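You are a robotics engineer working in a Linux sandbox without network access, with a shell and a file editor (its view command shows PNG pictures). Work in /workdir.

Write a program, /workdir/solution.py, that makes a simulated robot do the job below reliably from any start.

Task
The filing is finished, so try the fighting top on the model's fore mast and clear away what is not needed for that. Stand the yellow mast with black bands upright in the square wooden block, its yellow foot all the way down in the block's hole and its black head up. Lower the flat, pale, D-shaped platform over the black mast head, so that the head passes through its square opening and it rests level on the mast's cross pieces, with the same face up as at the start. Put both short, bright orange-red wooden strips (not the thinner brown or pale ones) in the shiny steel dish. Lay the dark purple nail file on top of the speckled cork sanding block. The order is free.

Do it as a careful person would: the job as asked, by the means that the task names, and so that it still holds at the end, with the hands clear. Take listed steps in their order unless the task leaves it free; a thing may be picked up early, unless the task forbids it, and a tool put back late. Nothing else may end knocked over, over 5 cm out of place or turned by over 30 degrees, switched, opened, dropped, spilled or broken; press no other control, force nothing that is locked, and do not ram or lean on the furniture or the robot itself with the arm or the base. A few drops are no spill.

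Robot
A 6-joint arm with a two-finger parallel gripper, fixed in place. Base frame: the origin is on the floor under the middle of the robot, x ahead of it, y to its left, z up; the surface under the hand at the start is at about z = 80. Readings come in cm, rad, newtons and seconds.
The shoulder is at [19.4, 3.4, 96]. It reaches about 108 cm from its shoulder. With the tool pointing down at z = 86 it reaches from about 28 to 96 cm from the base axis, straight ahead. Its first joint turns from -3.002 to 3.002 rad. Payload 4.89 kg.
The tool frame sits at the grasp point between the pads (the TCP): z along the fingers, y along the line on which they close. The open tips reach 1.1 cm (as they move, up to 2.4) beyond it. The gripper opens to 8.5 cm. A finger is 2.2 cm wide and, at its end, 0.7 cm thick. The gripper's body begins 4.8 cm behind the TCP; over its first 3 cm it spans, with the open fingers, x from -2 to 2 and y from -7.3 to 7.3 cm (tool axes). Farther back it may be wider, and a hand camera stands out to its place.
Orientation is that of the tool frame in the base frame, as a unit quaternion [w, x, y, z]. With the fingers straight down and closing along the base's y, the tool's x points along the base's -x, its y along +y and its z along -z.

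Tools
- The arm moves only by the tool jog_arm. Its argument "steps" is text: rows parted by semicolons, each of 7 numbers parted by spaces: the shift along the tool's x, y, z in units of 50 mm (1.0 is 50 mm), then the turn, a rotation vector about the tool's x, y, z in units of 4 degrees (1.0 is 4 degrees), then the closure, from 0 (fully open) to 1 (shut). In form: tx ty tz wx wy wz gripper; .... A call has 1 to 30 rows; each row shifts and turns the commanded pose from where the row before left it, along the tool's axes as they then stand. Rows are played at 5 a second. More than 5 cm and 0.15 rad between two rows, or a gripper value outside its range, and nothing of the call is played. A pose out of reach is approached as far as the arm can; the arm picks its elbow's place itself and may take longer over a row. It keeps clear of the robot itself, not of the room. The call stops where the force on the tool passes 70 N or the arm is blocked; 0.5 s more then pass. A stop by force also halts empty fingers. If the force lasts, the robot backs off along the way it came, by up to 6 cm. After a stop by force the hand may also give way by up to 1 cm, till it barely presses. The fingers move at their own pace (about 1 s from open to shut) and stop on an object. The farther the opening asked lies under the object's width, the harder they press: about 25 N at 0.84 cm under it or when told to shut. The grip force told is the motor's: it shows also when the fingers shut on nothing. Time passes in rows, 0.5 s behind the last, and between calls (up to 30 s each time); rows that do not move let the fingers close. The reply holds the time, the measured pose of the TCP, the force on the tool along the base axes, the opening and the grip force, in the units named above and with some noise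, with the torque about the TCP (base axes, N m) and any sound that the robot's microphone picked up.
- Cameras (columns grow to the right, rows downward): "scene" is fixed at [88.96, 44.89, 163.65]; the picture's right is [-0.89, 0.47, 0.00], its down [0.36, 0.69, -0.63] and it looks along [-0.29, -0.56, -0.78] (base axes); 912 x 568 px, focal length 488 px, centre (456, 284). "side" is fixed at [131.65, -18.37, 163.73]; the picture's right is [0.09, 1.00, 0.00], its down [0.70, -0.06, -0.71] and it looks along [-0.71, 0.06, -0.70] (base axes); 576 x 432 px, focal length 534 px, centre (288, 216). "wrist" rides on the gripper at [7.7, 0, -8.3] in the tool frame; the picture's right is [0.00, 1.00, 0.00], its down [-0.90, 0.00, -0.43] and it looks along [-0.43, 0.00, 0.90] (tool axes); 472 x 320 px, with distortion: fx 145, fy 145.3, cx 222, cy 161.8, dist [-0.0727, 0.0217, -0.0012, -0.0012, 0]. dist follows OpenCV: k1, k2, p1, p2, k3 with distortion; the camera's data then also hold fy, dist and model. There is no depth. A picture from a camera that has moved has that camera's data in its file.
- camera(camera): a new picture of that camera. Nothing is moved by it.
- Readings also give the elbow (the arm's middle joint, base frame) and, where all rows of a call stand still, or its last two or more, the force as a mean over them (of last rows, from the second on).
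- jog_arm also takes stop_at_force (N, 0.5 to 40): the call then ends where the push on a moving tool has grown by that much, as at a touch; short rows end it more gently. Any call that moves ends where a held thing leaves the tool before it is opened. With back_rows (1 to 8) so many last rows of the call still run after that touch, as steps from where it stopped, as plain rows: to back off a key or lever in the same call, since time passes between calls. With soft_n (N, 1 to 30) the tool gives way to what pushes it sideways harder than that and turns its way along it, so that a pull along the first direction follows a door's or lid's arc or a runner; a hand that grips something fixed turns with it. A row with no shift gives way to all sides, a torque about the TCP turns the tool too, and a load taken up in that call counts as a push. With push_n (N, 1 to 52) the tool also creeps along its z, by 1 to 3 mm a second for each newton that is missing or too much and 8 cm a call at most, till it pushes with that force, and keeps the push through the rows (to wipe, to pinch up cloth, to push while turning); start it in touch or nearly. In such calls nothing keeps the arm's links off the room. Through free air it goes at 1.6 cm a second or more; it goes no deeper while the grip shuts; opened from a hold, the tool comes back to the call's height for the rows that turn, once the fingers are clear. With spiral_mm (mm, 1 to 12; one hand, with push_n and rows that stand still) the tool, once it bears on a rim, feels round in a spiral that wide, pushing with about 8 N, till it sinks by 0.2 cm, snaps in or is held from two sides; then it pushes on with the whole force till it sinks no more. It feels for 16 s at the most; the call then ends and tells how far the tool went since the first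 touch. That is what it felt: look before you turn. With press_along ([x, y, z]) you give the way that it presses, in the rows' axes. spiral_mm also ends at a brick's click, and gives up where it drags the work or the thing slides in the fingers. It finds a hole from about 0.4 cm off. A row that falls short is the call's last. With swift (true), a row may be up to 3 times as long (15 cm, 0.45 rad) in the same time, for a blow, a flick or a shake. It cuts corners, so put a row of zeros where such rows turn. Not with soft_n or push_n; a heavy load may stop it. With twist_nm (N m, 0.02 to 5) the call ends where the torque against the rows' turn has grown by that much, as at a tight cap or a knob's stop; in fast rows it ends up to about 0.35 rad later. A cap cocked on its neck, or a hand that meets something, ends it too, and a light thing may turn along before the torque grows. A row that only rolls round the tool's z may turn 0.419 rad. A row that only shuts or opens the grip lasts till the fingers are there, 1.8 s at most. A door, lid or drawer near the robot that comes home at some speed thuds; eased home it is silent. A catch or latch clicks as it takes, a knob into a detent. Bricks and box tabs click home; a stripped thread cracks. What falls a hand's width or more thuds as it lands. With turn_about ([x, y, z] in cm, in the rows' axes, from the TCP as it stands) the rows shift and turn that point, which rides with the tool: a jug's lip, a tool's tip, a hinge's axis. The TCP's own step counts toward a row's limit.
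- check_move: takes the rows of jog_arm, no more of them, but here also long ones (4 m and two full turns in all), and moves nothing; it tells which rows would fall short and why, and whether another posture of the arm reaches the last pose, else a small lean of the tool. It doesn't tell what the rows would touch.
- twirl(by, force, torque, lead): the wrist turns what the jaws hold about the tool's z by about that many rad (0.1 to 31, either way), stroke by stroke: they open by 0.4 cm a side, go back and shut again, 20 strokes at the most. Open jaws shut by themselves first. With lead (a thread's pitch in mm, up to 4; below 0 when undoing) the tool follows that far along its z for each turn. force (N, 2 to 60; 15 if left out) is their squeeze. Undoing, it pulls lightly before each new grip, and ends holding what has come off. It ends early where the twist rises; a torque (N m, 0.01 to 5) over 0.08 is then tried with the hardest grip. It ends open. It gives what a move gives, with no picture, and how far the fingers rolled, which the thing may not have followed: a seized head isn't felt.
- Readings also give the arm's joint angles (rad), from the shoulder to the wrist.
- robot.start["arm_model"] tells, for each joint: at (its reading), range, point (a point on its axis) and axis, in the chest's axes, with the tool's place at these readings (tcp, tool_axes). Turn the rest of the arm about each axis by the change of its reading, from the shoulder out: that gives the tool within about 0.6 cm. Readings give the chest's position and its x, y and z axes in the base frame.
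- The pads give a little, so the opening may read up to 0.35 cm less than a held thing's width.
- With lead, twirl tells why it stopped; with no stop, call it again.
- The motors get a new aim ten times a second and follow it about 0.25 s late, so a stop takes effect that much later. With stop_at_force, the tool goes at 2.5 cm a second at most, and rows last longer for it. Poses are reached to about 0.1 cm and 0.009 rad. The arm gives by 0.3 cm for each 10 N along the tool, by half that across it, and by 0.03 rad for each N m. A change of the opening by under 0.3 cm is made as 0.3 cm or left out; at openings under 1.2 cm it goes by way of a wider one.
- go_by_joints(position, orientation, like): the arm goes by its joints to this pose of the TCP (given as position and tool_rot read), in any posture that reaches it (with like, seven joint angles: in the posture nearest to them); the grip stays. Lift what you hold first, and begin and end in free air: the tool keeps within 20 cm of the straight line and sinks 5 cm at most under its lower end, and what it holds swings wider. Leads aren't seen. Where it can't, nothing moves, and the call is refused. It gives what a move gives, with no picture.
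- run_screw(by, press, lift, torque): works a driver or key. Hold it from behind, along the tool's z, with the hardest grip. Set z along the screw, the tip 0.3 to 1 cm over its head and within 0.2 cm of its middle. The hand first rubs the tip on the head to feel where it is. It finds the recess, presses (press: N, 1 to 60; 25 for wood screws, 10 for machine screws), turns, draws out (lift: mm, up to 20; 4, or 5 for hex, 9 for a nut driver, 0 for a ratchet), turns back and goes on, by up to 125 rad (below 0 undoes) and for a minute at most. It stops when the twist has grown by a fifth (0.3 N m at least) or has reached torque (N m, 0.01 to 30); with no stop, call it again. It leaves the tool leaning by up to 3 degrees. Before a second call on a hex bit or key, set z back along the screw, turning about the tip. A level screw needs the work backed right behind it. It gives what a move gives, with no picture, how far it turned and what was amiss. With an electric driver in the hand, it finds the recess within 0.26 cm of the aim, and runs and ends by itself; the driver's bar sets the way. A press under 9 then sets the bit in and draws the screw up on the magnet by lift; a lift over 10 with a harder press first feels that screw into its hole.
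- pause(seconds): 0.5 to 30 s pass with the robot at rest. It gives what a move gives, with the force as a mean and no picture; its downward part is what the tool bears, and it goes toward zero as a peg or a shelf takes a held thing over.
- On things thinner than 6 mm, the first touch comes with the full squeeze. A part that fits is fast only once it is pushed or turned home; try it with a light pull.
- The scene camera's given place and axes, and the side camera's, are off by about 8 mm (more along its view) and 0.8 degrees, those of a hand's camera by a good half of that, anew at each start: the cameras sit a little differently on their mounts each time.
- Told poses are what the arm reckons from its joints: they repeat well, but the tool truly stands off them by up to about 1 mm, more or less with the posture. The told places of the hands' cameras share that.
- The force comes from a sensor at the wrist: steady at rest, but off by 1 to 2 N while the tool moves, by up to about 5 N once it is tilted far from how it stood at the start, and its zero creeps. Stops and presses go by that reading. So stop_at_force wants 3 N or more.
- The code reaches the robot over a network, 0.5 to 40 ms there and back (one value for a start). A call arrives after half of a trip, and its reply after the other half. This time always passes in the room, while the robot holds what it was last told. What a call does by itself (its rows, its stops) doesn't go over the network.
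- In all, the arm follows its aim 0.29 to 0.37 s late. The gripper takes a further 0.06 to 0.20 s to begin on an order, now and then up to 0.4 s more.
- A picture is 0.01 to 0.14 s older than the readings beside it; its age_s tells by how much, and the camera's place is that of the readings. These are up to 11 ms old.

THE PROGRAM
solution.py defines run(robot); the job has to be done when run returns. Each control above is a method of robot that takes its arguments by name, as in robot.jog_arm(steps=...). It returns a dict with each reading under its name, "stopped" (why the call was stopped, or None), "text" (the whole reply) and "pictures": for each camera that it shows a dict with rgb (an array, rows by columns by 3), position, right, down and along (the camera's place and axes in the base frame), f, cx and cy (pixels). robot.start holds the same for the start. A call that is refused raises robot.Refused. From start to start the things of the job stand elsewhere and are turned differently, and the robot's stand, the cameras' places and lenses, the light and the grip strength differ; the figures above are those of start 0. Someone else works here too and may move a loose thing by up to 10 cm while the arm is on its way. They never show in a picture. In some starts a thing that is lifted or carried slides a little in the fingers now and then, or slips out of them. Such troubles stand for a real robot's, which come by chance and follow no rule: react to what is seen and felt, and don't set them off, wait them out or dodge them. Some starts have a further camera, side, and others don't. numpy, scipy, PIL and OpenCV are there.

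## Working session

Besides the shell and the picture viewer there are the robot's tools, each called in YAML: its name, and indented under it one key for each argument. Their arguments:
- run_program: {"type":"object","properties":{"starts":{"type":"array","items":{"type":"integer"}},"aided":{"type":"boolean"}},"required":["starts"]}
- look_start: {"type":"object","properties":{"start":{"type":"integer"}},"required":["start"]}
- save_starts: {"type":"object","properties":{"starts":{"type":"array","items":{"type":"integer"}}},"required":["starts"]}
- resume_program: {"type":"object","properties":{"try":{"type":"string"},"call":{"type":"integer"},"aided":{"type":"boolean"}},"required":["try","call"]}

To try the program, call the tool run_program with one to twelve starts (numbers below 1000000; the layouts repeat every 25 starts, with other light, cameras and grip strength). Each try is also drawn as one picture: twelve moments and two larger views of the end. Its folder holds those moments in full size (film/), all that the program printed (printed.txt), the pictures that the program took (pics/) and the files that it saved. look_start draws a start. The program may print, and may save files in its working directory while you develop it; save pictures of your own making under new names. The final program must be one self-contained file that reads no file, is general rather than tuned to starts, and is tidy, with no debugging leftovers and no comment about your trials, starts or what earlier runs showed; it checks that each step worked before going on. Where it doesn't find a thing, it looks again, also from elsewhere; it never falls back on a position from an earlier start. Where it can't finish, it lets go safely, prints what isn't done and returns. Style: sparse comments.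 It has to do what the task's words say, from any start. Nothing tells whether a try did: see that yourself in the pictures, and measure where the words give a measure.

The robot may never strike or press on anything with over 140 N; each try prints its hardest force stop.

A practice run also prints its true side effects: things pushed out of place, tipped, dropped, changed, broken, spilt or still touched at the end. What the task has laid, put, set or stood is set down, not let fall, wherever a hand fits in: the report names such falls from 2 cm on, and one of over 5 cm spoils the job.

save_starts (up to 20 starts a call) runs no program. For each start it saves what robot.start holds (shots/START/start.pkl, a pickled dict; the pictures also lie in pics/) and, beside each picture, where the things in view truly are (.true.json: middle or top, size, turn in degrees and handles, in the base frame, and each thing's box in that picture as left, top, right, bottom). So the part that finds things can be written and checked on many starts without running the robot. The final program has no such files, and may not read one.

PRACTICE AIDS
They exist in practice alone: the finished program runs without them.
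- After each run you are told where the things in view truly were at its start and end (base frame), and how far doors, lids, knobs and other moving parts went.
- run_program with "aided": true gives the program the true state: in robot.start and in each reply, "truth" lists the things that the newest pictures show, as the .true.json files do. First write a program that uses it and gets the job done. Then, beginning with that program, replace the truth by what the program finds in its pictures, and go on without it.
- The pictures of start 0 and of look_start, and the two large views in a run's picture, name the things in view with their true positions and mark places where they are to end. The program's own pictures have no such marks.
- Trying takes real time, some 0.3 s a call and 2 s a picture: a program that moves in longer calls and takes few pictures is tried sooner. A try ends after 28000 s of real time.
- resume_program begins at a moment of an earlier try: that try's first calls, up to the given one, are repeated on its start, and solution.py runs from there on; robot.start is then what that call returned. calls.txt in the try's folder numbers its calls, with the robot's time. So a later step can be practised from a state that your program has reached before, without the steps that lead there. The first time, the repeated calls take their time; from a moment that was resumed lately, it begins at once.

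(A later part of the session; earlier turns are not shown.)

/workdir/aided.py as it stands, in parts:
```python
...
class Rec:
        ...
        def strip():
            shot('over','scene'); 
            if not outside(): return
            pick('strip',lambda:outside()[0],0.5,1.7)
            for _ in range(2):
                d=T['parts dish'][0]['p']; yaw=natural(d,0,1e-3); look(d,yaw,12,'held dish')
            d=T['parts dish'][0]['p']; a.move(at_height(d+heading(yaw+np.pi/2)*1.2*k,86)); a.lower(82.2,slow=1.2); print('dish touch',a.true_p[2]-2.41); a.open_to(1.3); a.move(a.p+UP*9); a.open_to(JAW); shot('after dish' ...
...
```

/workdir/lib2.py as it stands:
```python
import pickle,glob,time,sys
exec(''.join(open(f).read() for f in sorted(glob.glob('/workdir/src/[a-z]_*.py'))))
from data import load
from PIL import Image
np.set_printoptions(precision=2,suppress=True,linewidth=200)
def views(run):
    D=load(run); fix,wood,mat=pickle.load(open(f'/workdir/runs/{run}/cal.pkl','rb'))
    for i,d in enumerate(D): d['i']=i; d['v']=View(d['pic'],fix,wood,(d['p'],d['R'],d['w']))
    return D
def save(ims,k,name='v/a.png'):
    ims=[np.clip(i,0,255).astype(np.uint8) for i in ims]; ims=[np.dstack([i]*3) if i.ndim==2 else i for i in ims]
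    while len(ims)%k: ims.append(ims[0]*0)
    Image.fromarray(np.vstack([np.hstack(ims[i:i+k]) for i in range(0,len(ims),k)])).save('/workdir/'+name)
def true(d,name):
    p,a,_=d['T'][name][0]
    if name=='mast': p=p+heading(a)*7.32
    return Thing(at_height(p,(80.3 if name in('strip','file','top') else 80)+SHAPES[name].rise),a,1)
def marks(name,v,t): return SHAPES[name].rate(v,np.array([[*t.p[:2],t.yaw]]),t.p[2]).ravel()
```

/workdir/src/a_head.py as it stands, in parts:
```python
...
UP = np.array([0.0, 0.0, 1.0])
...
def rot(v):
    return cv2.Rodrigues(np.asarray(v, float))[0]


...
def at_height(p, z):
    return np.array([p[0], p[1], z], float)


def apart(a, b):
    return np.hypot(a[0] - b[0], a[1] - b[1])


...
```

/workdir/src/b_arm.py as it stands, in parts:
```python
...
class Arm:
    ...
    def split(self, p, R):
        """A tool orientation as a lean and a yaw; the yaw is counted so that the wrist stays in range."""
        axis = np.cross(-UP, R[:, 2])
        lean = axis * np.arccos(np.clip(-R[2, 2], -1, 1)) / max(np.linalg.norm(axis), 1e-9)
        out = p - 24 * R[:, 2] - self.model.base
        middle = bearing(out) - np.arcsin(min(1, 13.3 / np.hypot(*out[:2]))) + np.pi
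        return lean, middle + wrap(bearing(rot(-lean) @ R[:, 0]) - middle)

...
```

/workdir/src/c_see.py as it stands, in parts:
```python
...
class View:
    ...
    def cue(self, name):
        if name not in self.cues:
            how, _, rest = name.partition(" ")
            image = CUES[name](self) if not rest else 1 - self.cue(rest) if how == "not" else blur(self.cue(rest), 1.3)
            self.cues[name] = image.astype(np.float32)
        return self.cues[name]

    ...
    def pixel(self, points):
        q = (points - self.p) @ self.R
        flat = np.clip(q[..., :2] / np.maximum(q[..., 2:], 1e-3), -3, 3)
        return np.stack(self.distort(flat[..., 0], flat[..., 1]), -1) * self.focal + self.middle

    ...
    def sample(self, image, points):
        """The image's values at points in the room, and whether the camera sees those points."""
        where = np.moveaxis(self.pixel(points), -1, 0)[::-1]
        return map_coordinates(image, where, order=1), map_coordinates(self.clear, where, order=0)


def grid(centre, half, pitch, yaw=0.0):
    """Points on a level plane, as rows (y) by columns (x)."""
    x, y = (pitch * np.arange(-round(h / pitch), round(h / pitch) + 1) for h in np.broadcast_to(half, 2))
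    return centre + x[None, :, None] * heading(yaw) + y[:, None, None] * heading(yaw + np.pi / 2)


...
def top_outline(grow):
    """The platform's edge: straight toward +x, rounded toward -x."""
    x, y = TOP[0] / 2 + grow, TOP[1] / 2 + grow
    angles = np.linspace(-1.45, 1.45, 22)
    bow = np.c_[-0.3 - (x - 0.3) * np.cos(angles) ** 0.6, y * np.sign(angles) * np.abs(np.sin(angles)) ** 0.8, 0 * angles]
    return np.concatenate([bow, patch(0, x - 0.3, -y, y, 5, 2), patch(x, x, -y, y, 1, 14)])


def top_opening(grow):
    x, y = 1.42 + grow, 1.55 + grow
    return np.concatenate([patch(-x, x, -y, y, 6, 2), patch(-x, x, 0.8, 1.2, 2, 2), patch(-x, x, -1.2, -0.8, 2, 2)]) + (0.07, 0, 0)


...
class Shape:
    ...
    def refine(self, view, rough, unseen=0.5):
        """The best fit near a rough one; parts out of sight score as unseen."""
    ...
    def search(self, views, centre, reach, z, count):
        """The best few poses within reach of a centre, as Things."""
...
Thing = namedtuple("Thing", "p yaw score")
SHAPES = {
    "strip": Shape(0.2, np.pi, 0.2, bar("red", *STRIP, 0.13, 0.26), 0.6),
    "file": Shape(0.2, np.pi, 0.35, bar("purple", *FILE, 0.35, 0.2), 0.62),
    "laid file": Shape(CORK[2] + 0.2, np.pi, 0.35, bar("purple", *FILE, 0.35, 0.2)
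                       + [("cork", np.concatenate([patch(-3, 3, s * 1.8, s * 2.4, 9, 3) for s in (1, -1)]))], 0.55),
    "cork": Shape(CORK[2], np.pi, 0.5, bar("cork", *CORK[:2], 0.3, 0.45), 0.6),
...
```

```bash
cd /workdir && cat > notable.py <<'EOF'
import sys,glob,re
import numpy as np
for pat in sys.argv[1:]:
  for f in sorted(glob.glob(f'/workdir/runs/{pat}*/dbg.txt'),key=lambda f:int(re.search(r'start(\d+)',f).group(1))):
    L=[l.strip() for l in open(f)]; out=[]; n=0; low={}; fmax=0; probes=0; inp=False; park=0; step=''
    for l in L:
        if l.startswith('.jog'):
            n=l.split()[1]; m=re.search(r'F \[(.*?)\]',l); F=np.linalg.norm(eval('['+m.group(1)+']')); fmax=max(fmax,F)
            if inp and ' 3.0 t' in l: probes+=1
            if F>9: out.append(f'#{n} F{F:.0f} {step}')
        if l.startswith('> '): step=' '.join(l.split()[1:3])
        if l.startswith('> feel'): inp=True
        if l.startswith('= feel'): inp=False
        if l.startswith('> park'): park+=1
        if l.startswith('!!') or l.startswith('~SOUND') or l.startswith('Traceback') or (l.startswith('= inspect') and 'None' in l): out.append(f'#{n} [{step}] '+l[:110])
        m=re.match(r'~held (\w+) err \[(.*?)\] tilt (\d+)',l)
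        if m:
            e=np.array(m.group(2).split(),float)
            if np.linalg.norm(e)>(0.7 if m.group(1)=='mast' else 0.45) or 2<int(m.group(3))<83: out.append(f'#{n} '+l)
        m=re.match(r'= (inspect|confirm|come_to_block|sight_foot|find_head) (\w*).* s(\d\.\d\d)',l)
        if m: k=m.group(1)[:4]+m.group(2); low[k]=min(low.get(k,1),float(m.group(3)))
        if l.startswith('= calibrate'): cal=l.split()[-1]
    print(f.split('/')[-2],L[-1],'cal',cal[:-1],'probes',probes,'park',park,'Fmax %.0f'%fmax,'low',{k:v for k,v in low.items() if v<0.75})
    for o in out[:14]: print('    ',o)
EOF
python3 notable.py 010
```

```text
010_start1 END t 315.1 calls 169 cpu 21 cal 0.010 probes 4 park 0 Fmax 3 low {}
010_start2 END t 423.4 calls 218 cpu 29 cal 0.008 probes 2 park 0 Fmax 4 low {'insptop': 0.74, 'conftop': 0.51}
     #104 [pick mast] ~SOUND ['heard: thud']
     #104 [pick mast] !! come_to_block Dropped it slipped out of the fingers
     #154 [pick top] ~SOUND ['heard: thud']
     #154 [pick top] !! find_head Dropped it slipped out of the fingers
     #158 [fit_top #156] = inspect top None
     #160 [fit_top #156] = inspect top None
     #163 [fit_top #156] = inspect top None
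     #179 [pick top] !! confirm Trouble the platform is not where it was
     #198 [set_down #196] !! set_down Dropped it slipped out of the fingers
010_start3 END t 57.4 calls 29 cpu 9 cal 0.008 probes 0 park 0 Fmax 3 low {}
     #29 [pick strip] !! pick Dropped it slipped out of the fingers
     #29 [pick strip] Traceback (most recent call last):
     #29 [pick strip] Traceback (most recent call last):
010_start4 END t 404.8 calls 224 cpu 22 cal 0.010 probes 2 park 0 Fmax 22 low {'inspdish': 0.71, 'confdish': 0.62, 'insptop': 0.59}
     #18 [sweep #10] = inspect dish None
     #18 [sweep #10] !! inspect Blocked no room for the arm
     #30 [sweep #19] = inspect dish None
     #32 [sweep #19] = inspect dish None
     #32 [sweep #19] !! inspect Blocked no room for the arm
     #48 [pick strip] !! pick Trouble the fingers missed the orange strip
     #74 [clear_strip #73] = inspect strip None
     #86 [pick strip] !! pick Trouble the fingers missed the orange strip
     #182 F22 pick top
     #182 [pick top] !! pick Trouble the arm met something (None)
010_start5 END t 574.5 calls 321 cpu 25 cal 0.012 probes 2 park 1 Fmax 6 low {'insptop': 0.64, 'conftop': 0.55}
     #18 [sweep #10] = inspect dish None
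     #20 [sweep #10] = inspect dish None
     #32 [sweep #21] = inspect dish None
     #34 [sweep #21] = inspect dish None
     #36 [sweep #21] = inspect dish None
     #50 [pick strip] !! pick Trouble the fingers missed the orange strip
     #65 [pick strip] !! pick Trouble the fingers missed the orange strip
     #80 [pick strip] !! pick Trouble the fingers missed the orange strip
     #95 [pick strip] !! pick Trouble the fingers missed the orange strip
     #110 [pick strip] !! pick Trouble the fingers missed the orange strip
     #125 [pick strip] !! pick Trouble the fingers missed the orange strip
     #144 [set_down #142] !! set_down Dropped it slipped out of the fingers
     #149 [clear_strip #148] = inspect strip None
     #161 [pick strip] !! pick Trouble the fingers missed the orange strip
010_start6 END t 671.5 calls 385 cpu 39 cal 0.008 probes 6 park 0 Fmax 11 low {}
     #31 ~held strip err [-0.09  0.05 -0.01] tilt 3 yaw -70.0
     #41 [clear_strip #40] = inspect strip None
     #53 [pick strip] !! pick Dropped it slipped out of the fingers
     #69 [pick strip] ~SOUND ['heard: thud']
     #69 [pick strip] !! clear_strip Dropped it slipped out of the fingers
     #74 [clear_strip #73] = inspect strip None
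     #76 [clear_strip #73] = inspect strip None
     #78 [clear_strip #73] = inspect strip None
     #90 [sweep #79] = inspect strip None
     #90 [sweep #79] !! clear_strip Missing the orange strip was not found
     #95 [clear_strip #94] = inspect strip None
     #97 [clear_strip #94] = inspect strip None
     #109 [sweep #98] = inspect strip None
     #109 [sweep #98] !! clear_strip Missing the orange strip was not found
```

```bash
cd /workdir && cat > seg.py <<'EOF'
import sys,re
run,a,b=sys.argv[1],int(sys.argv[2]),int(sys.argv[3]); n=0
for l in open(f'/workdir/runs/{run}/dbg.txt'):
    l=l.strip()
    if l.startswith('.jog'): n=int(l.split()[1])
    if a<=n<=b: print(l[:170].replace('stopped as was asked','ASK'))
EOF
python3 seg.py 010_start3 24 29 | grep -v "File\|\^\|^raise\|^self\|^try\|^act\|^Trace\|^$" | head -12; echo; python3 seg.py 010_start5 42 50; echo; python3 seg.py 010_start4 176 183;  echo; python3 seg.py 010_start5 141 146; echo; python3 seg.py 010_start2 195 201
```

```text
.jog 25 2  t 51.2 [72.08, -52.47, 83.55] F [-0.1, -0.3, 0.3] w 6.45
.jog 26 4 4.0 t 52.6 [72.05, -52.46, 82.67] F [-0.3, 0.0, 0.1] w 6.45
.jog 27 17 3.0 t 54.8 [72.07, -52.47, 82.21] F [-0.3, 0.0, 0.5] w 6.45 stopped in row 8: the force on the tool changed by as much as was aske
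.jog 28 2  t 55.8 [72.1, -52.42, 82.47] F [0.0, 0.1, 0.1] w 6.45
.jog 29 2  t 57.4 [72.36, -52.29, 83.13] F [-0.1, 0.4, 1.4] w 0.0 stopped in row 1: the held thing left the tool; the commanded pose is
!! pick Dropped it slipped out of the fingers
arm.shut()
<run_path>.Dropped: it slipped out of the fingers
During handling of the above exception, another exception occurred:
undone = job.run()
results = {name: self.attempt(*step) for name, step in steps.items()}
TypeError: 'NoneType' object is not subscriptable

.jog 42 1  t 83.3 [71.15, -26.65, 91.44] F [-1.1, 0.0, 0.4] w 1.76
.jog 43 16  t 87.1 [71.22, -26.77, 85.15] F [-0.7, 0.2, 0.3] w 1.76
.pic 20
= confirm strip [ 71.26 -26.61  80.5 ] 82.1 s0.98 ERR [ 0.11 -0.14] 0.1
.jog 45 2  t 88.2 [71.26, -26.65, 84.16] F [-0.7, 0.3, 0.4] w 1.76
.jog 46 4 4.0 t 89.7 [71.17, -26.66, 83.26] F [-0.1, 0.4, 0.2] w 1.76
.jog 47 17 3.0 t 92.2 [71.18, -26.65, 82.66] F [-0.2, -0.4, 0.9] w 1.76 stopped in row 10: the force on the tool changed by as much as was ask
.jog 48 2  t 93.2 [71.18, -26.64, 82.66] F [-0.4, -0.1, 0.3] w 1.76
.jog 49 2  t 94.8 [71.18, -26.63, 82.95] F [-1.5, 1.1, 5.8] w 0.0
.jog 50 1  t 96.3 [71.18, -26.62, 82.95] F [-0.1, 0.3, 0.6] w 1.67
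!! pick Trouble the fingers missed the orange strip

.jog 176 15  t 323.3 [71.88, -24.28, 83.91] F [0.6, -0.3, -0.8] w 8.5
.pic 47
= confirm top [ 72.63 -23.43  80.5 ] 228.8 s0.85 ERR [-0.  -0.1] -0.2
.jog 178 2  t 324.4 [71.88, -24.27, 82.95] F [0.6, -0.1, -0.6] w 8.5
.jog 179 4 4.0 t 325.9 [71.88, -24.28, 82.06] F [0.7, -1.2, 0.2] w 8.5
.jog 180 17 3.0 t 328.2 [71.87, -24.3, 81.39] F [0.3, -0.8, -0.2] w 8.5 stopped in row 9: the force on the tool changed by as much as was aske
.jog 181 2  t 329.3 [71.88, -24.28, 81.82] F [-0.1, -1.2, -0.3] w 8.5
.jog 182 2  t 331.4 [71.98, -24.24, 82.97] F [-2.7, 1.5, 21.6] w 0.0
!! pick Trouble the arm met something (None)
.jog 183 5  t 332.6 [71.9, -24.27, 85.6] F [0.2, -0.5, -1.1] w 0.0 stopped in row 4: the held thing left the tool; the commanded pose is

.jog 141 18  t 264.7 [25.85, -35.08, 87.89] F [0.3, 0.5, -0.1] w 0.48
.pic 39
~held strip err [-0.05 -0.07  0.08] tilt 1 yaw 118.0
= confirm dish [ 27.77 -35.53  82.9 ] 0.0 s0.82 ERR [0.17 0.07] 34.0
> set_down  #142 t265
.jog 143 2  t 265.8 [25.88, -34.87, 87.89] F [-0.3, 0.2, 0.1] w 0.48
.jog 144 11 4.0 t 267.1 [25.9, -34.89, 86.28] F [0.0, -0.1, 0.0] w 0.0 stopped in row 5: the held thing left the tool; the commanded pose is
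!! set_down Dropped it slipped out of the fingers
.jog 145 5  t 268.7 [25.86, -34.84, 90.3] F [-0.3, 0.1, -0.3] w 0.0
.jog 146 1  t 270.7 [25.86, -34.85, 90.3] F [-0.2, 0.4, -0.6] w 8.51

.jog 196 6  t 388.8 [42.22, -28.45, 114.23] F [0.6, -0.6, -0.3] w 5.64
> set_down  #196 t389
.jog 197 2  t 389.9 [42.22, -28.46, 114.23] F [0.7, -0.6, -0.4] w 5.64
.jog 198 18 4.0 t 391.4 [42.24, -28.47, 112.34] F [0.6, -0.8, -0.3] w 2.48 stopped in row 6: the held thing left the tool; the commanded pose is
!! set_down Dropped it slipped out of the fingers
.jog 199 5  t 393.1 [42.21, -28.43, 116.38] F [0.5, -0.4, -0.9] w 0.88
.jog 200 1  t 395.2 [42.21, -28.44, 116.38] F [0.4, -0.4, -0.8] w 8.48
.jog 201 1  t 396.1 [42.21, -28.44, 116.38] F [0.3, -0.4, -0.8] w 8.48
```

```bash
cd /workdir && cat > t12.py <<'EOF'
from lib2 import *
ims=[]
def show(run,pick,name,cues,s=np.s_[70:250,110:340]):
    D=views(run); L=[d for d in D if d['tag'].endswith(name)]
    for d in [L[k] for k in pick]:
        t=true(d,name)
        if name=='strip': t=min([Thing(at_height(p,p[2]+0.03),a,1) for p,a,_ in d['T'][name]],key=lambda t:apart(t.p,d['p']))
        print(run,d['i'],d['tag'][-22:],d['p'],d['T'][name][0][0],d['T'][name][0][2],marks(name,d['v'],t))
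        c=d['v'].pixel(t.p).round().astype(int).clip((115,90),(357,230)); s=np.s_[c[1]-90:c[1]+90,c[0]-115:c[0]+115]
        ims.extend([d['v'].rgb[s],(np.dstack([d['v'].cue(c) for c in cues])*255*d['v'].clear[...,None])[s]])
show('010_start4',[0,3],'dish',('steel','bare','pale'))
show('010_start5',[0,2],'dish',('steel','bare','pale'))
show('010_start2',[3,4,6,7],'top',('pale','green','dark'))
show('010_start4',[0,1],'top',('pale','green','dark'))
show('010_start5',[0,1],'top',('pale','green','dark'))
show('010_start6',[5,6,7,8],'strip',('red','green','dark'))
save(ims,8)
EOF
python3 t12.py
```

```text
010_start4 8 s_cleared/inspect dish [ 88.63 -20.1   94.27] [ 23.6 -25.9  81. ] None [0.5 0.5 0.5 0.5 0.5 0.5 0.5 0.5]
010_start4 16 s_cleared/inspect dish [ 26.54 -28.61  93.91] [ 23.6 -25.9  81. ] None [0.98 0.96 0.98 0.91 0.88 0.98 0.98 0.7 ]
010_start5 8 s_cleared/inspect dish [ 96.91 -22.62  93.75] [ 27.6 -35.6  81. ] None [0.5 0.5 0.5 0.5 0.5 0.5 0.5 0.5]
010_start5 15 s_cleared/inspect dish [59.94 10.62 93.89] [ 27.6 -35.6  81. ] None [0.5 0.5 0.5 0.5 0.5 0.5 0.5 0.5]
010_start2 37 p/pick top/confirm top [ 75.47 -27.71  84.19] [ 76.2 -27.1  80.5] 0 [0.92 0.88 0.94 0.98]
010_start2 38 fit_top/inspect top [ 47.55 -22.06  90.67] [64.   2.  80.2] 0 [0.5 0.5 0.5 0.5]
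010_start2 40 fit_top/inspect top [ 20.93 -32.34  91.17] [64.   2.  80.2] 0 [0.5 0.5 0.5 0.5]
010_start2 46 fit_top/inspect top [63.91  2.16 91.21] [64.   2.  80.2] 0 [0.51 0.98 0.95 0.97]
010_start4 39 stand_mast/inspect top [ 72.59 -23.54  91.53] [ 72.7 -23.5  80.5] 0 [0.76 0.53 0.86 0.92]
010_start4 46 fit_top/inspect top [ 72.5  -23.53  91.48] [ 72.7 -23.5  80.5] 0 [0.93 0.96 0.86 0.92]
010_start5 50 stand_mast/inspect top [ 83.36 -26.87  91.44] [ 83.3 -27.1  80.5] 0 [0.94 0.89 0.71 0.9 ]
010_start5 51 t/pick top/confirm top [ 82.69 -27.66  83.88] [ 83.3 -27.1  80.5] 0 [0.93 0.77 0.69 0.88]
010_start6 17 ar_strip/inspect strip [ 76.46 -40.    91.5 ] [ 76.5 -40.1  80.5] 0 [0.83 0.98 0.98 0.98 0.98]
010_start6 18 ck strip/confirm strip [ 76.46 -39.99  85.15] [ 76.5 -40.1  80.5] 0 [0.93 0.98 0.98 0.98 0.98]
010_start6 20 ar_strip/inspect strip [ 31.51 -42.81  91.18] [ 40.9 -44.1  80.2] 90 [0.02 0.98 0.98 0.98 0.98]
010_start6 21 ar_strip/inspect strip [ 89.6  -32.13  91.57] [ 40.9 -44.1  80.2] 90 [0.5 0.5 0.5 0.5 0.5]
```

View /workdir/v/a.png

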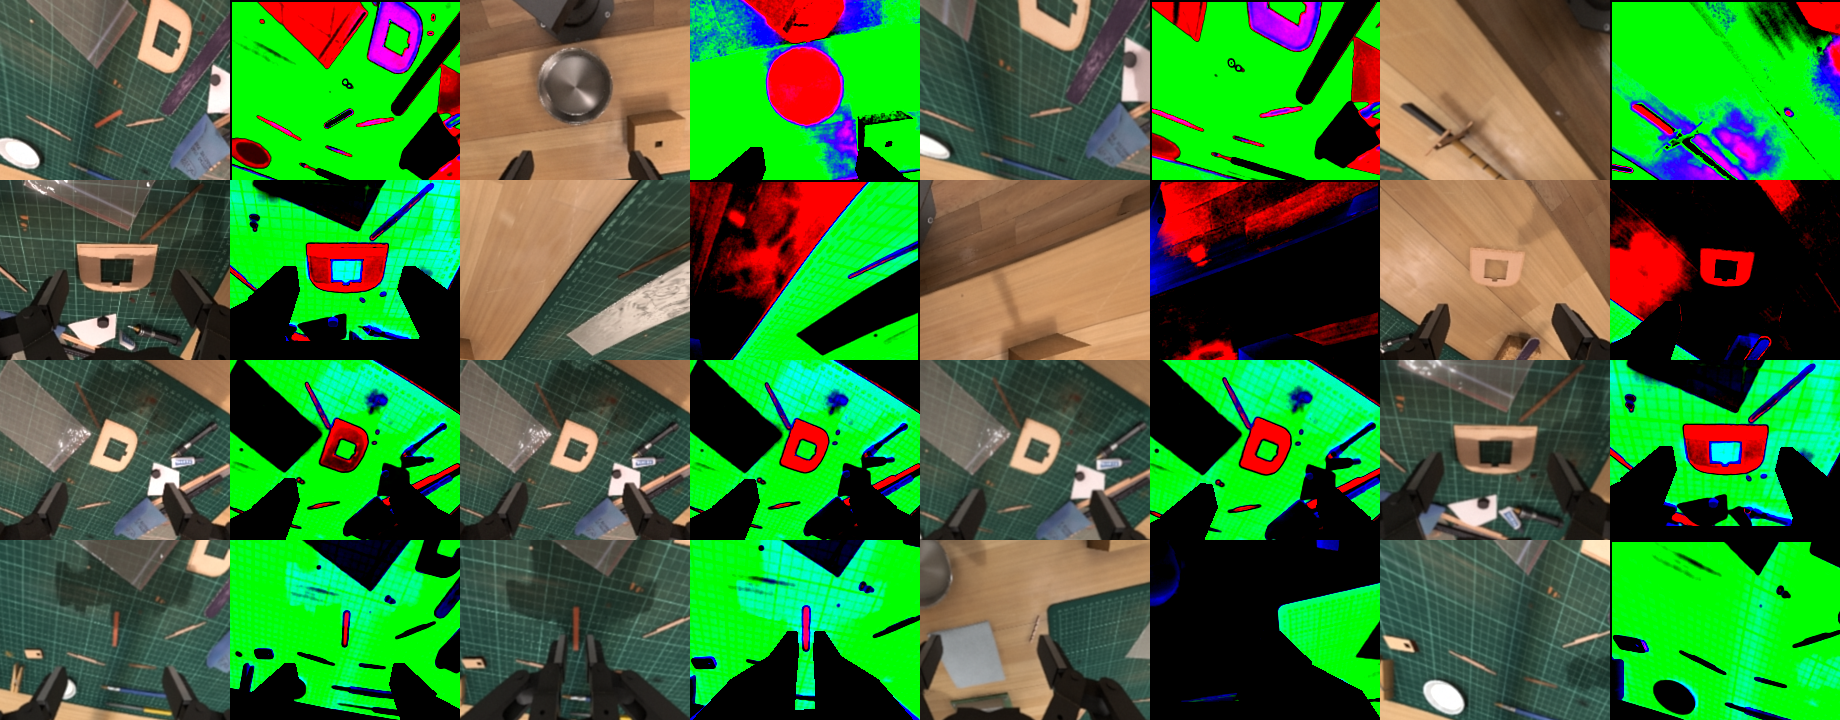

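```bash
cd /workdir && cat > t14.py <<'EOF'
import re,glob,sys
import numpy as np
tr=lambda w:np.interp(w,[0.0, 1.3, 2.6, 4.3, 6.0, 7.3, 8.5], [2.40, 2.41, 2.38, 2.21, 1.87, 1.52, 1.09])
for f in sorted(sum([glob.glob(f'runs/{p}*/dbg.txt')+glob.glob(f'runs/{p}*/printed.txt') for p in sys.argv[1:]],[])):
    J=[]
    for l in open(f):
        m=re.search(r'jog .*?t [\d.]+ (\[.*?\]) F (\[.*?\]) w ([\d.]+)(.*)',l)
        if m: J.append((eval(m.group(1)),eval(m.group(2)),float(m.group(3)),m.group(4)))
    out=[]
    for a,b,c in zip(J,J[1:],J[2:]):
        if 'as much' in a[3] and c[2]<b[2]-0.5 and abs(b[2]-a[2])<0.1 and a[0][2]<83.3 and not 3.2<a[2]<3.6:
            out.append(f"{a[2]:.1f}:{a[0][2]-tr(a[2])-80:.2f} F{a[1][2]:.1f} +{b[0][2]-a[0][2]:.2f} +{c[0][2]-b[0][2]:.2f} w{c[2]:.1f}")
    if out: print(f.split('/')[1],' | '.join(out))
EOF
python3 t14.py 006 008 009 010
```

```text
006_start1 1.6:0.34 F0.8 +0.00 +0.00 w0.5 | 1.7:0.31 F1.0 +0.00 +0.01 w0.5 | 2.9:0.31 F0.8 +0.08 +0.02 w1.9 | 6.8:0.34 F0.9 +0.30 +0.02 w5.7
006_start7 1.7:0.35 F0.8 +0.00 +0.00 w0.5 | 1.7:0.33 F0.2 +0.00 +0.00 w0.5 | 2.8:0.31 F0.2 +0.11 +0.00 w1.9 | 6.8:0.36 F0.8 +0.30 +0.00 w5.6
008_start2 1.7:0.33 F1.0 +0.00 +0.00 w0.5 | 1.7:0.37 F0.6 +0.00 +0.00 w0.5 | 2.8:0.34 F0.4 +0.10 +0.00 w1.9 | 6.8:0.39 F0.3 +0.30 +0.02 w5.6 | 6.8:0.34 F0.8 +0.31 +0.02 w5.6 | 6.8:0.98 F-0.2 +0.22 +0.17 w0.0
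008_start3 1.8:0.44 F1.1 +0.00 +-0.01 w0.5 | 1.6:0.47 F0.4 +0.00 +0.00 w0.5 | 2.8:0.75 F1.2 +0.01 +0.03 w0.0 | 2.9:0.75 F0.9 +0.01 +0.05 w0.0 | 2.8:0.76 F1.4 +0.07 +0.00 w0.0 | 2.8:0.73 F1.4 +0.01 +0.03 w0.0 | 6.8:0.69 F2.0 +0.33 +0.16 w0.0 | 6.8:0.75 F2.5 +0.26 +0.16 w0.0 | 6.8:0.73 F2.4 +0.33 +0.09 w0.0 | 6.8:0.76 F1.9 +0.28 +0.12 w0.0
008_start4 1.7:0.30 F0.6 +0.00 +0.00 w0.0 | 1.7:0.31 F0.3 +0.00 +0.01 w0.5 | 1.7:0.31 F0.3 +0.00 +0.01 w0.5 | 2.8:0.60 F0.6 +0.07 +-0.01 w0.0 | 2.9:0.58 F0.7 +0.13 +0.00 w0.0 | 2.8:0.59 F0.5 +0.01 +0.06 w0.0 | 2.9:0.60 F0.5 +0.01 +0.04 w0.0 | 6.8:0.55 F0.8 +0.32 +0.15 w0.0 | 6.8:0.61 F0.3 +0.30 +0.11 w0.0 | 6.8:0.61 F0.5 +0.31 +0.09 w0.0 | 6.8:0.58 F0.5 +0.33 +0.10 w0.0
008_start5 1.8:0.29 F0.3 +0.00 +0.00 w0.5 | 1.7:0.25 F0.9 +0.00 +0.01 w0.5 | 2.9:0.57 F1.3 +0.10 +0.00 w0.0 | 2.8:0.56 F1.4 +0.06 +0.00 w0.0 | 2.8:0.54 F1.5 +0.11 +0.00 w0.0 | 2.8:0.54 F1.4 +0.11 +0.00 w0.0 | 6.8:0.51 F1.2 +0.29 +0.17 w0.0 | 6.8:0.54 F1.6 +0.32 +0.14 w0.0 | 6.8:0.57 F1.2 +0.33 +0.06 w0.0 | 6.8:0.59 F0.9 +0.31 +0.09 w0.0 | 6.8:0.57 F1.0 +0.32 +0.08 w0.0 | 6.8:0.60 F0.9 +0.29 +0.09 w0.0 | 6.8:0.60 F1.0 +0.29 +0.09 w0.0 | 6.8:0.59 F0.6 +0.33 +0.38 w0.0
008_start6 1.6:0.32 F0.6 +0.00 +0.00 w0.5 | 1.7:0.33 F1.0 +0.00 +0.00 w0.5 | 2.8:0.31 F1.1 +0.10 +0.01 w1.9 | 2.8:0.34 F1.0 +0.08 +0.00 w1.9
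009_start0 1.7:0.31 F1.0 +0.00 +0.00 w0.5 | 1.7:0.31 F1.1 +0.00 +0.01 w0.5 | 2.9:0.29 F1.3 +0.14 +0.01 w1.9 | 6.8:0.30 F0.9 +0.34 +0.00 w5.6 | 6.8:0.31 F0.5 +0.31 +0.00 w5.7
010_start1 1.6:0.31 F0.8 +0.00 +0.00 w0.5 | 1.7:0.33 F0.8 +0.00 +0.00 w0.5 | 3.0:0.28 F0.9 +0.12 +0.01 w1.9 | 8.3:0.30 F3.1 +0.22 +0.13 w7.4
010_start2 1.7:0.35 F0.8 +0.00 +-0.01 w0.5 | 1.7:0.34 F1.0 +0.00 +0.01 w0.5 | 2.9:0.33 F0.5 +0.11 +0.01 w1.9 | 8.3:0.33 F2.0 +0.22 +0.13 w7.4 | 6.8:0.04 F0.3 +0.29 +0.02 w5.6
010_start3 6.5:0.46 F0.5 +0.26 +0.66 w0.0
010_start4 1.7:0.30 F0.7 +0.00 +0.30 w0.0 | 1.7:0.31 F-0.2 +0.00 +0.10 w0.5 | 1.7:0.31 F0.4 +0.00 +0.25 w0.0 | 1.7:0.32 F0.3 +0.00 +-0.01 w0.5 | 2.9:0.28 F-0.1 +0.11 +0.01 w1.9 | 8.5:0.30 F-0.2 +0.43 +1.15 w0.0 | 8.3:0.27 F2.3 +0.27 +0.08 w7.4
010_start5 1.8:0.26 F0.9 +0.00 +0.29 w0.0 | 1.7:0.27 F0.4 +0.00 +0.27 w0.0 | 1.8:0.26 F0.6 +0.00 +0.27 w0.0 | 1.7:0.25 F1.1 +0.00 +0.30 w0.0 | 1.7:0.28 F0.9 +0.00 +0.28 w0.0 | 1.7:0.26 F0.6 +0.00 +0.29 w0.0 | 1.7:0.27 F0.4 +0.00 +0.11 w0.5 | 1.6:0.27 F0.5 +0.00 +0.27 w0.0 | 2.9:0.23 F0.6 +0.09 +0.01 w1.9 | 8.4:0.26 F2.0 +0.29 +0.05 w7.4 | 6.8:-0.03 F0.7 +0.34 +0.02 w5.7 | 1.6:0.27 F0.8 +0.00 +0.00 w0.5
010_start6 1.6:0.33 F0.4 +0.00 +0.02 w0.5 | 1.7:0.33 F0.8 +0.00 +0.02 w0.5 | 1.7:0.34 F1.0 +0.00 +0.00 w0.5 | 2.9:0.30 F0.6 +0.11 +0.00 w1.9 | 8.5:0.31 F0.9 +0.39 +0.94 w4.6 | 6.8:0.34 F1.0 +0.32 +0.02 w5.7
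```

```bash
cd /workdir && cat > t12.py <<'EOF'
from lib2 import *
ims=[]
def crop(d,p,r=30,k=5):
    c=d['v'].pixel(p).round().astype(int); return cv2.resize(d['v'].rgb[c[1]-r:c[1]+r,c[0]-r:c[0]+r],(300,300),interpolation=cv2.INTER_CUBIC)
D=views('010_start6'); d=D[20]; p=np.array([40.9,-44.1,80.4]); ims.append(crop(d,p,20))
G=grid(p,(3.2,0.8),0.2,np.radians(113))
for n in ('red','blue','light'): print(n); print(d['v'].sample(getattr(d['v'],n),G)[0][1:-1,::3])
D=views('010_start2'); d=D[46]; p=np.array([64,2,80.3]); ims.append(crop(d,p,36))
for run,i in (('010_start2',46),('010_start2',37),('010_start4',39),('010_start4',46),('010_start5',50),('010_start1',None),('010_start6',None),('009_start0',None)):
    D=views(run); d=D[i] if i else [d for d in D if d['tag'].endswith('inspect top')][0]; t=true(d,'top'); v=d['v']
    P=t.p+np.concatenate([top_outline(-0.5),top_opening(0.5)])@rot(t.yaw*UP).T
    print(run,i,[np.percentile(v.sample(x,P)[0],[10,50,90]) for x in (v.red,v.blue,v.light)],np.median([v.sample(v.rgb[...,k],P)[0] for k in range(3)],1),'wood',v.wood)
    if len(ims)<6: ims.append(crop(d,t.p,40))
save(ims,6)
for run in ('010_start4','010_start5'):
    print([l.strip()[:150] for l in open(f'runs/{run}/dbg.txt') if 'leads dish' in l][:1])
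    D=views(run)
    for d in D[:3]: print(marks('dish',d['v'],SHAPES['dish'].refine(d['v'],true(d,'dish'))))
EOF
python3 t12.py
```

```text
red
[[-0.02 -0.02 -0.04 -0.04 -0.05 -0.05 -0.05 -0.05 -0.06 -0.05 -0.05]
 [-0.01 -0.02 -0.04 -0.04 -0.04 -0.05 -0.05 -0.06 -0.06 -0.05 -0.04]
 [-0.01 -0.02 -0.03 -0.04 -0.05 -0.05 -0.06 -0.07 -0.07 -0.04 -0.04]
 [-0.   -0.02 -0.02 -0.04 -0.05 -0.04 -0.05 -0.05 -0.07 -0.04 -0.03]
 [-0.   -0.01  0.01 -0.01 -0.02 -0.01 -0.02 -0.02 -0.05 -0.02 -0.  ]
 [-0.   -0.01  0.02  0.01 -0.02  0.   -0.01 -0.01 -0.02  0.   -0.01]
 [-0.01 -0.02 -0.   -0.01 -0.03 -0.03 -0.04 -0.04 -0.03 -0.03 -0.03]]
blue
[[0.05 0.06 0.08 0.08 0.1  0.09 0.09 0.11 0.12 0.11 0.12]
 [0.04 0.07 0.09 0.09 0.11 0.11 0.11 0.13 0.13 0.12 0.12]
 [0.04 0.09 0.12 0.13 0.14 0.14 0.14 0.15 0.16 0.15 0.12]
 [0.05 0.1  0.13 0.15 0.16 0.16 0.16 0.17 0.19 0.17 0.12]
 [0.05 0.09 0.1  0.12 0.13 0.13 0.14 0.13 0.17 0.16 0.09]
 [0.04 0.07 0.07 0.08 0.09 0.09 0.1  0.11 0.14 0.12 0.09]
 [0.04 0.06 0.07 0.07 0.08 0.09 0.09 0.11 0.11 0.12 0.1 ]]
light
[[-0.05 -0.06 -0.02 -0.07 -0.03  0.02  0.01  0.01 -0.01 -0.1  -0.04]
 [-0.07 -0.07 -0.04 -0.07 -0.03  0.02  0.02  0.02  0.01 -0.08 -0.03]
 [-0.08 -0.03 -0.02  0.    0.03  0.05  0.07  0.04  0.06 -0.03 -0.03]
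 [-0.09 -0.03 -0.05  0.01  0.05 -0.    0.06 -0.04  0.09  0.02 -0.08]
 [-0.1  -0.1  -0.27 -0.24 -0.18 -0.28 -0.2  -0.33 -0.13 -0.2  -0.28]
 [-0.11 -0.14 -0.4  -0.38 -0.29 -0.39 -0.28 -0.37 -0.32 -0.37 -0.28]
 [-0.11 -0.1  -0.26 -0.24 -0.14 -0.15 -0.13 -0.13 -0.22 -0.15 -0.07]]
010_start2 46 [array([-0.02, -0.01, -0.  ]), array([0.09, 0.13, 0.14]), array([0.19, 0.23, 0.25])] [229.76 170.61 133.93] wood [ 0.3  -0.36  4.95]
010_start2 37 [array([-0.03, -0.01,  0.04]), array([0.09, 0.12, 0.15]), array([-0.28,  0.19,  0.35])] [220.87 163.49 128.08] wood [ 0.3  -0.36  4.95]
010_start4 39 [array([-0.17, -0.14, -0.11]), array([0.14, 0.15, 0.15]), array([0.38, 0.41, 0.44])] [255.   218.6  178.82] wood [ 0.29 -0.34  5.01]
010_start4 46 [array([-0.09, -0.07, -0.04]), array([0.14, 0.15, 0.15]), array([0.29, 0.34, 0.36])] [254.7  201.89 164.96] wood [ 0.29 -0.34  5.01]
010_start5 50 [array([-0.08, -0.07, -0.06]), array([0.14, 0.15, 0.16]), array([0.3 , 0.32, 0.34])] [247.4  202.74 165.51] wood [ 0.26 -0.35  5.03]
010_start1 None [array([-0.06, -0.04, -0.03]), array([0.14, 0.15, 0.16]), array([0.35, 0.37, 0.39])] [234.44 187.85 152.55] wood [ 0.26 -0.35  4.9 ]
010_start6 None [array([-0.13, -0.11, -0.07]), array([0.14, 0.15, 0.16]), array([0.37, 0.42, 0.43])] [255.   224.31 185.98] wood [ 0.24 -0.33  5.03]
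009_start0 None [array([-0.06, -0.04,  0.01]), array([0.1 , 0.15, 0.17]), array([0.03, 0.41, 0.45])] [195.51 150.76 116.86] wood [ 0.29 -0.39  4.66]
['= leads dish [ 89. -20.] 0.50 | [115. -17.] 0.50 | [ 27. -27.] 0.50 | [33. -5.] 0.50 | [93.  3.] 0.50']
[0.5 0.5 0.5 0.5 0.5 0.5 0.5 0.5]
[0.98 0.97 0.98 0.98 0.98 0.97 0.98 0.81]
[0.79 0.96 0.71 0.47 0.19 0.22 0.94 0.68]
['= leads dish [100. -23.] 0.50 | [60. 11.] 0.50 | [ 46. -10.] 0.50 | [102.  -1.] 0.50 | [51.  5.] 0.50']
[0.5 0.5 0.5 0.5 0.5 0.5 0.5 0.5]
[0.97 0.98 0.9  0.5  0.9  0.98 0.98 0.92]
[0.83 0.36 0.34 0.89 0.92 0.98 0.94 0.73]
```

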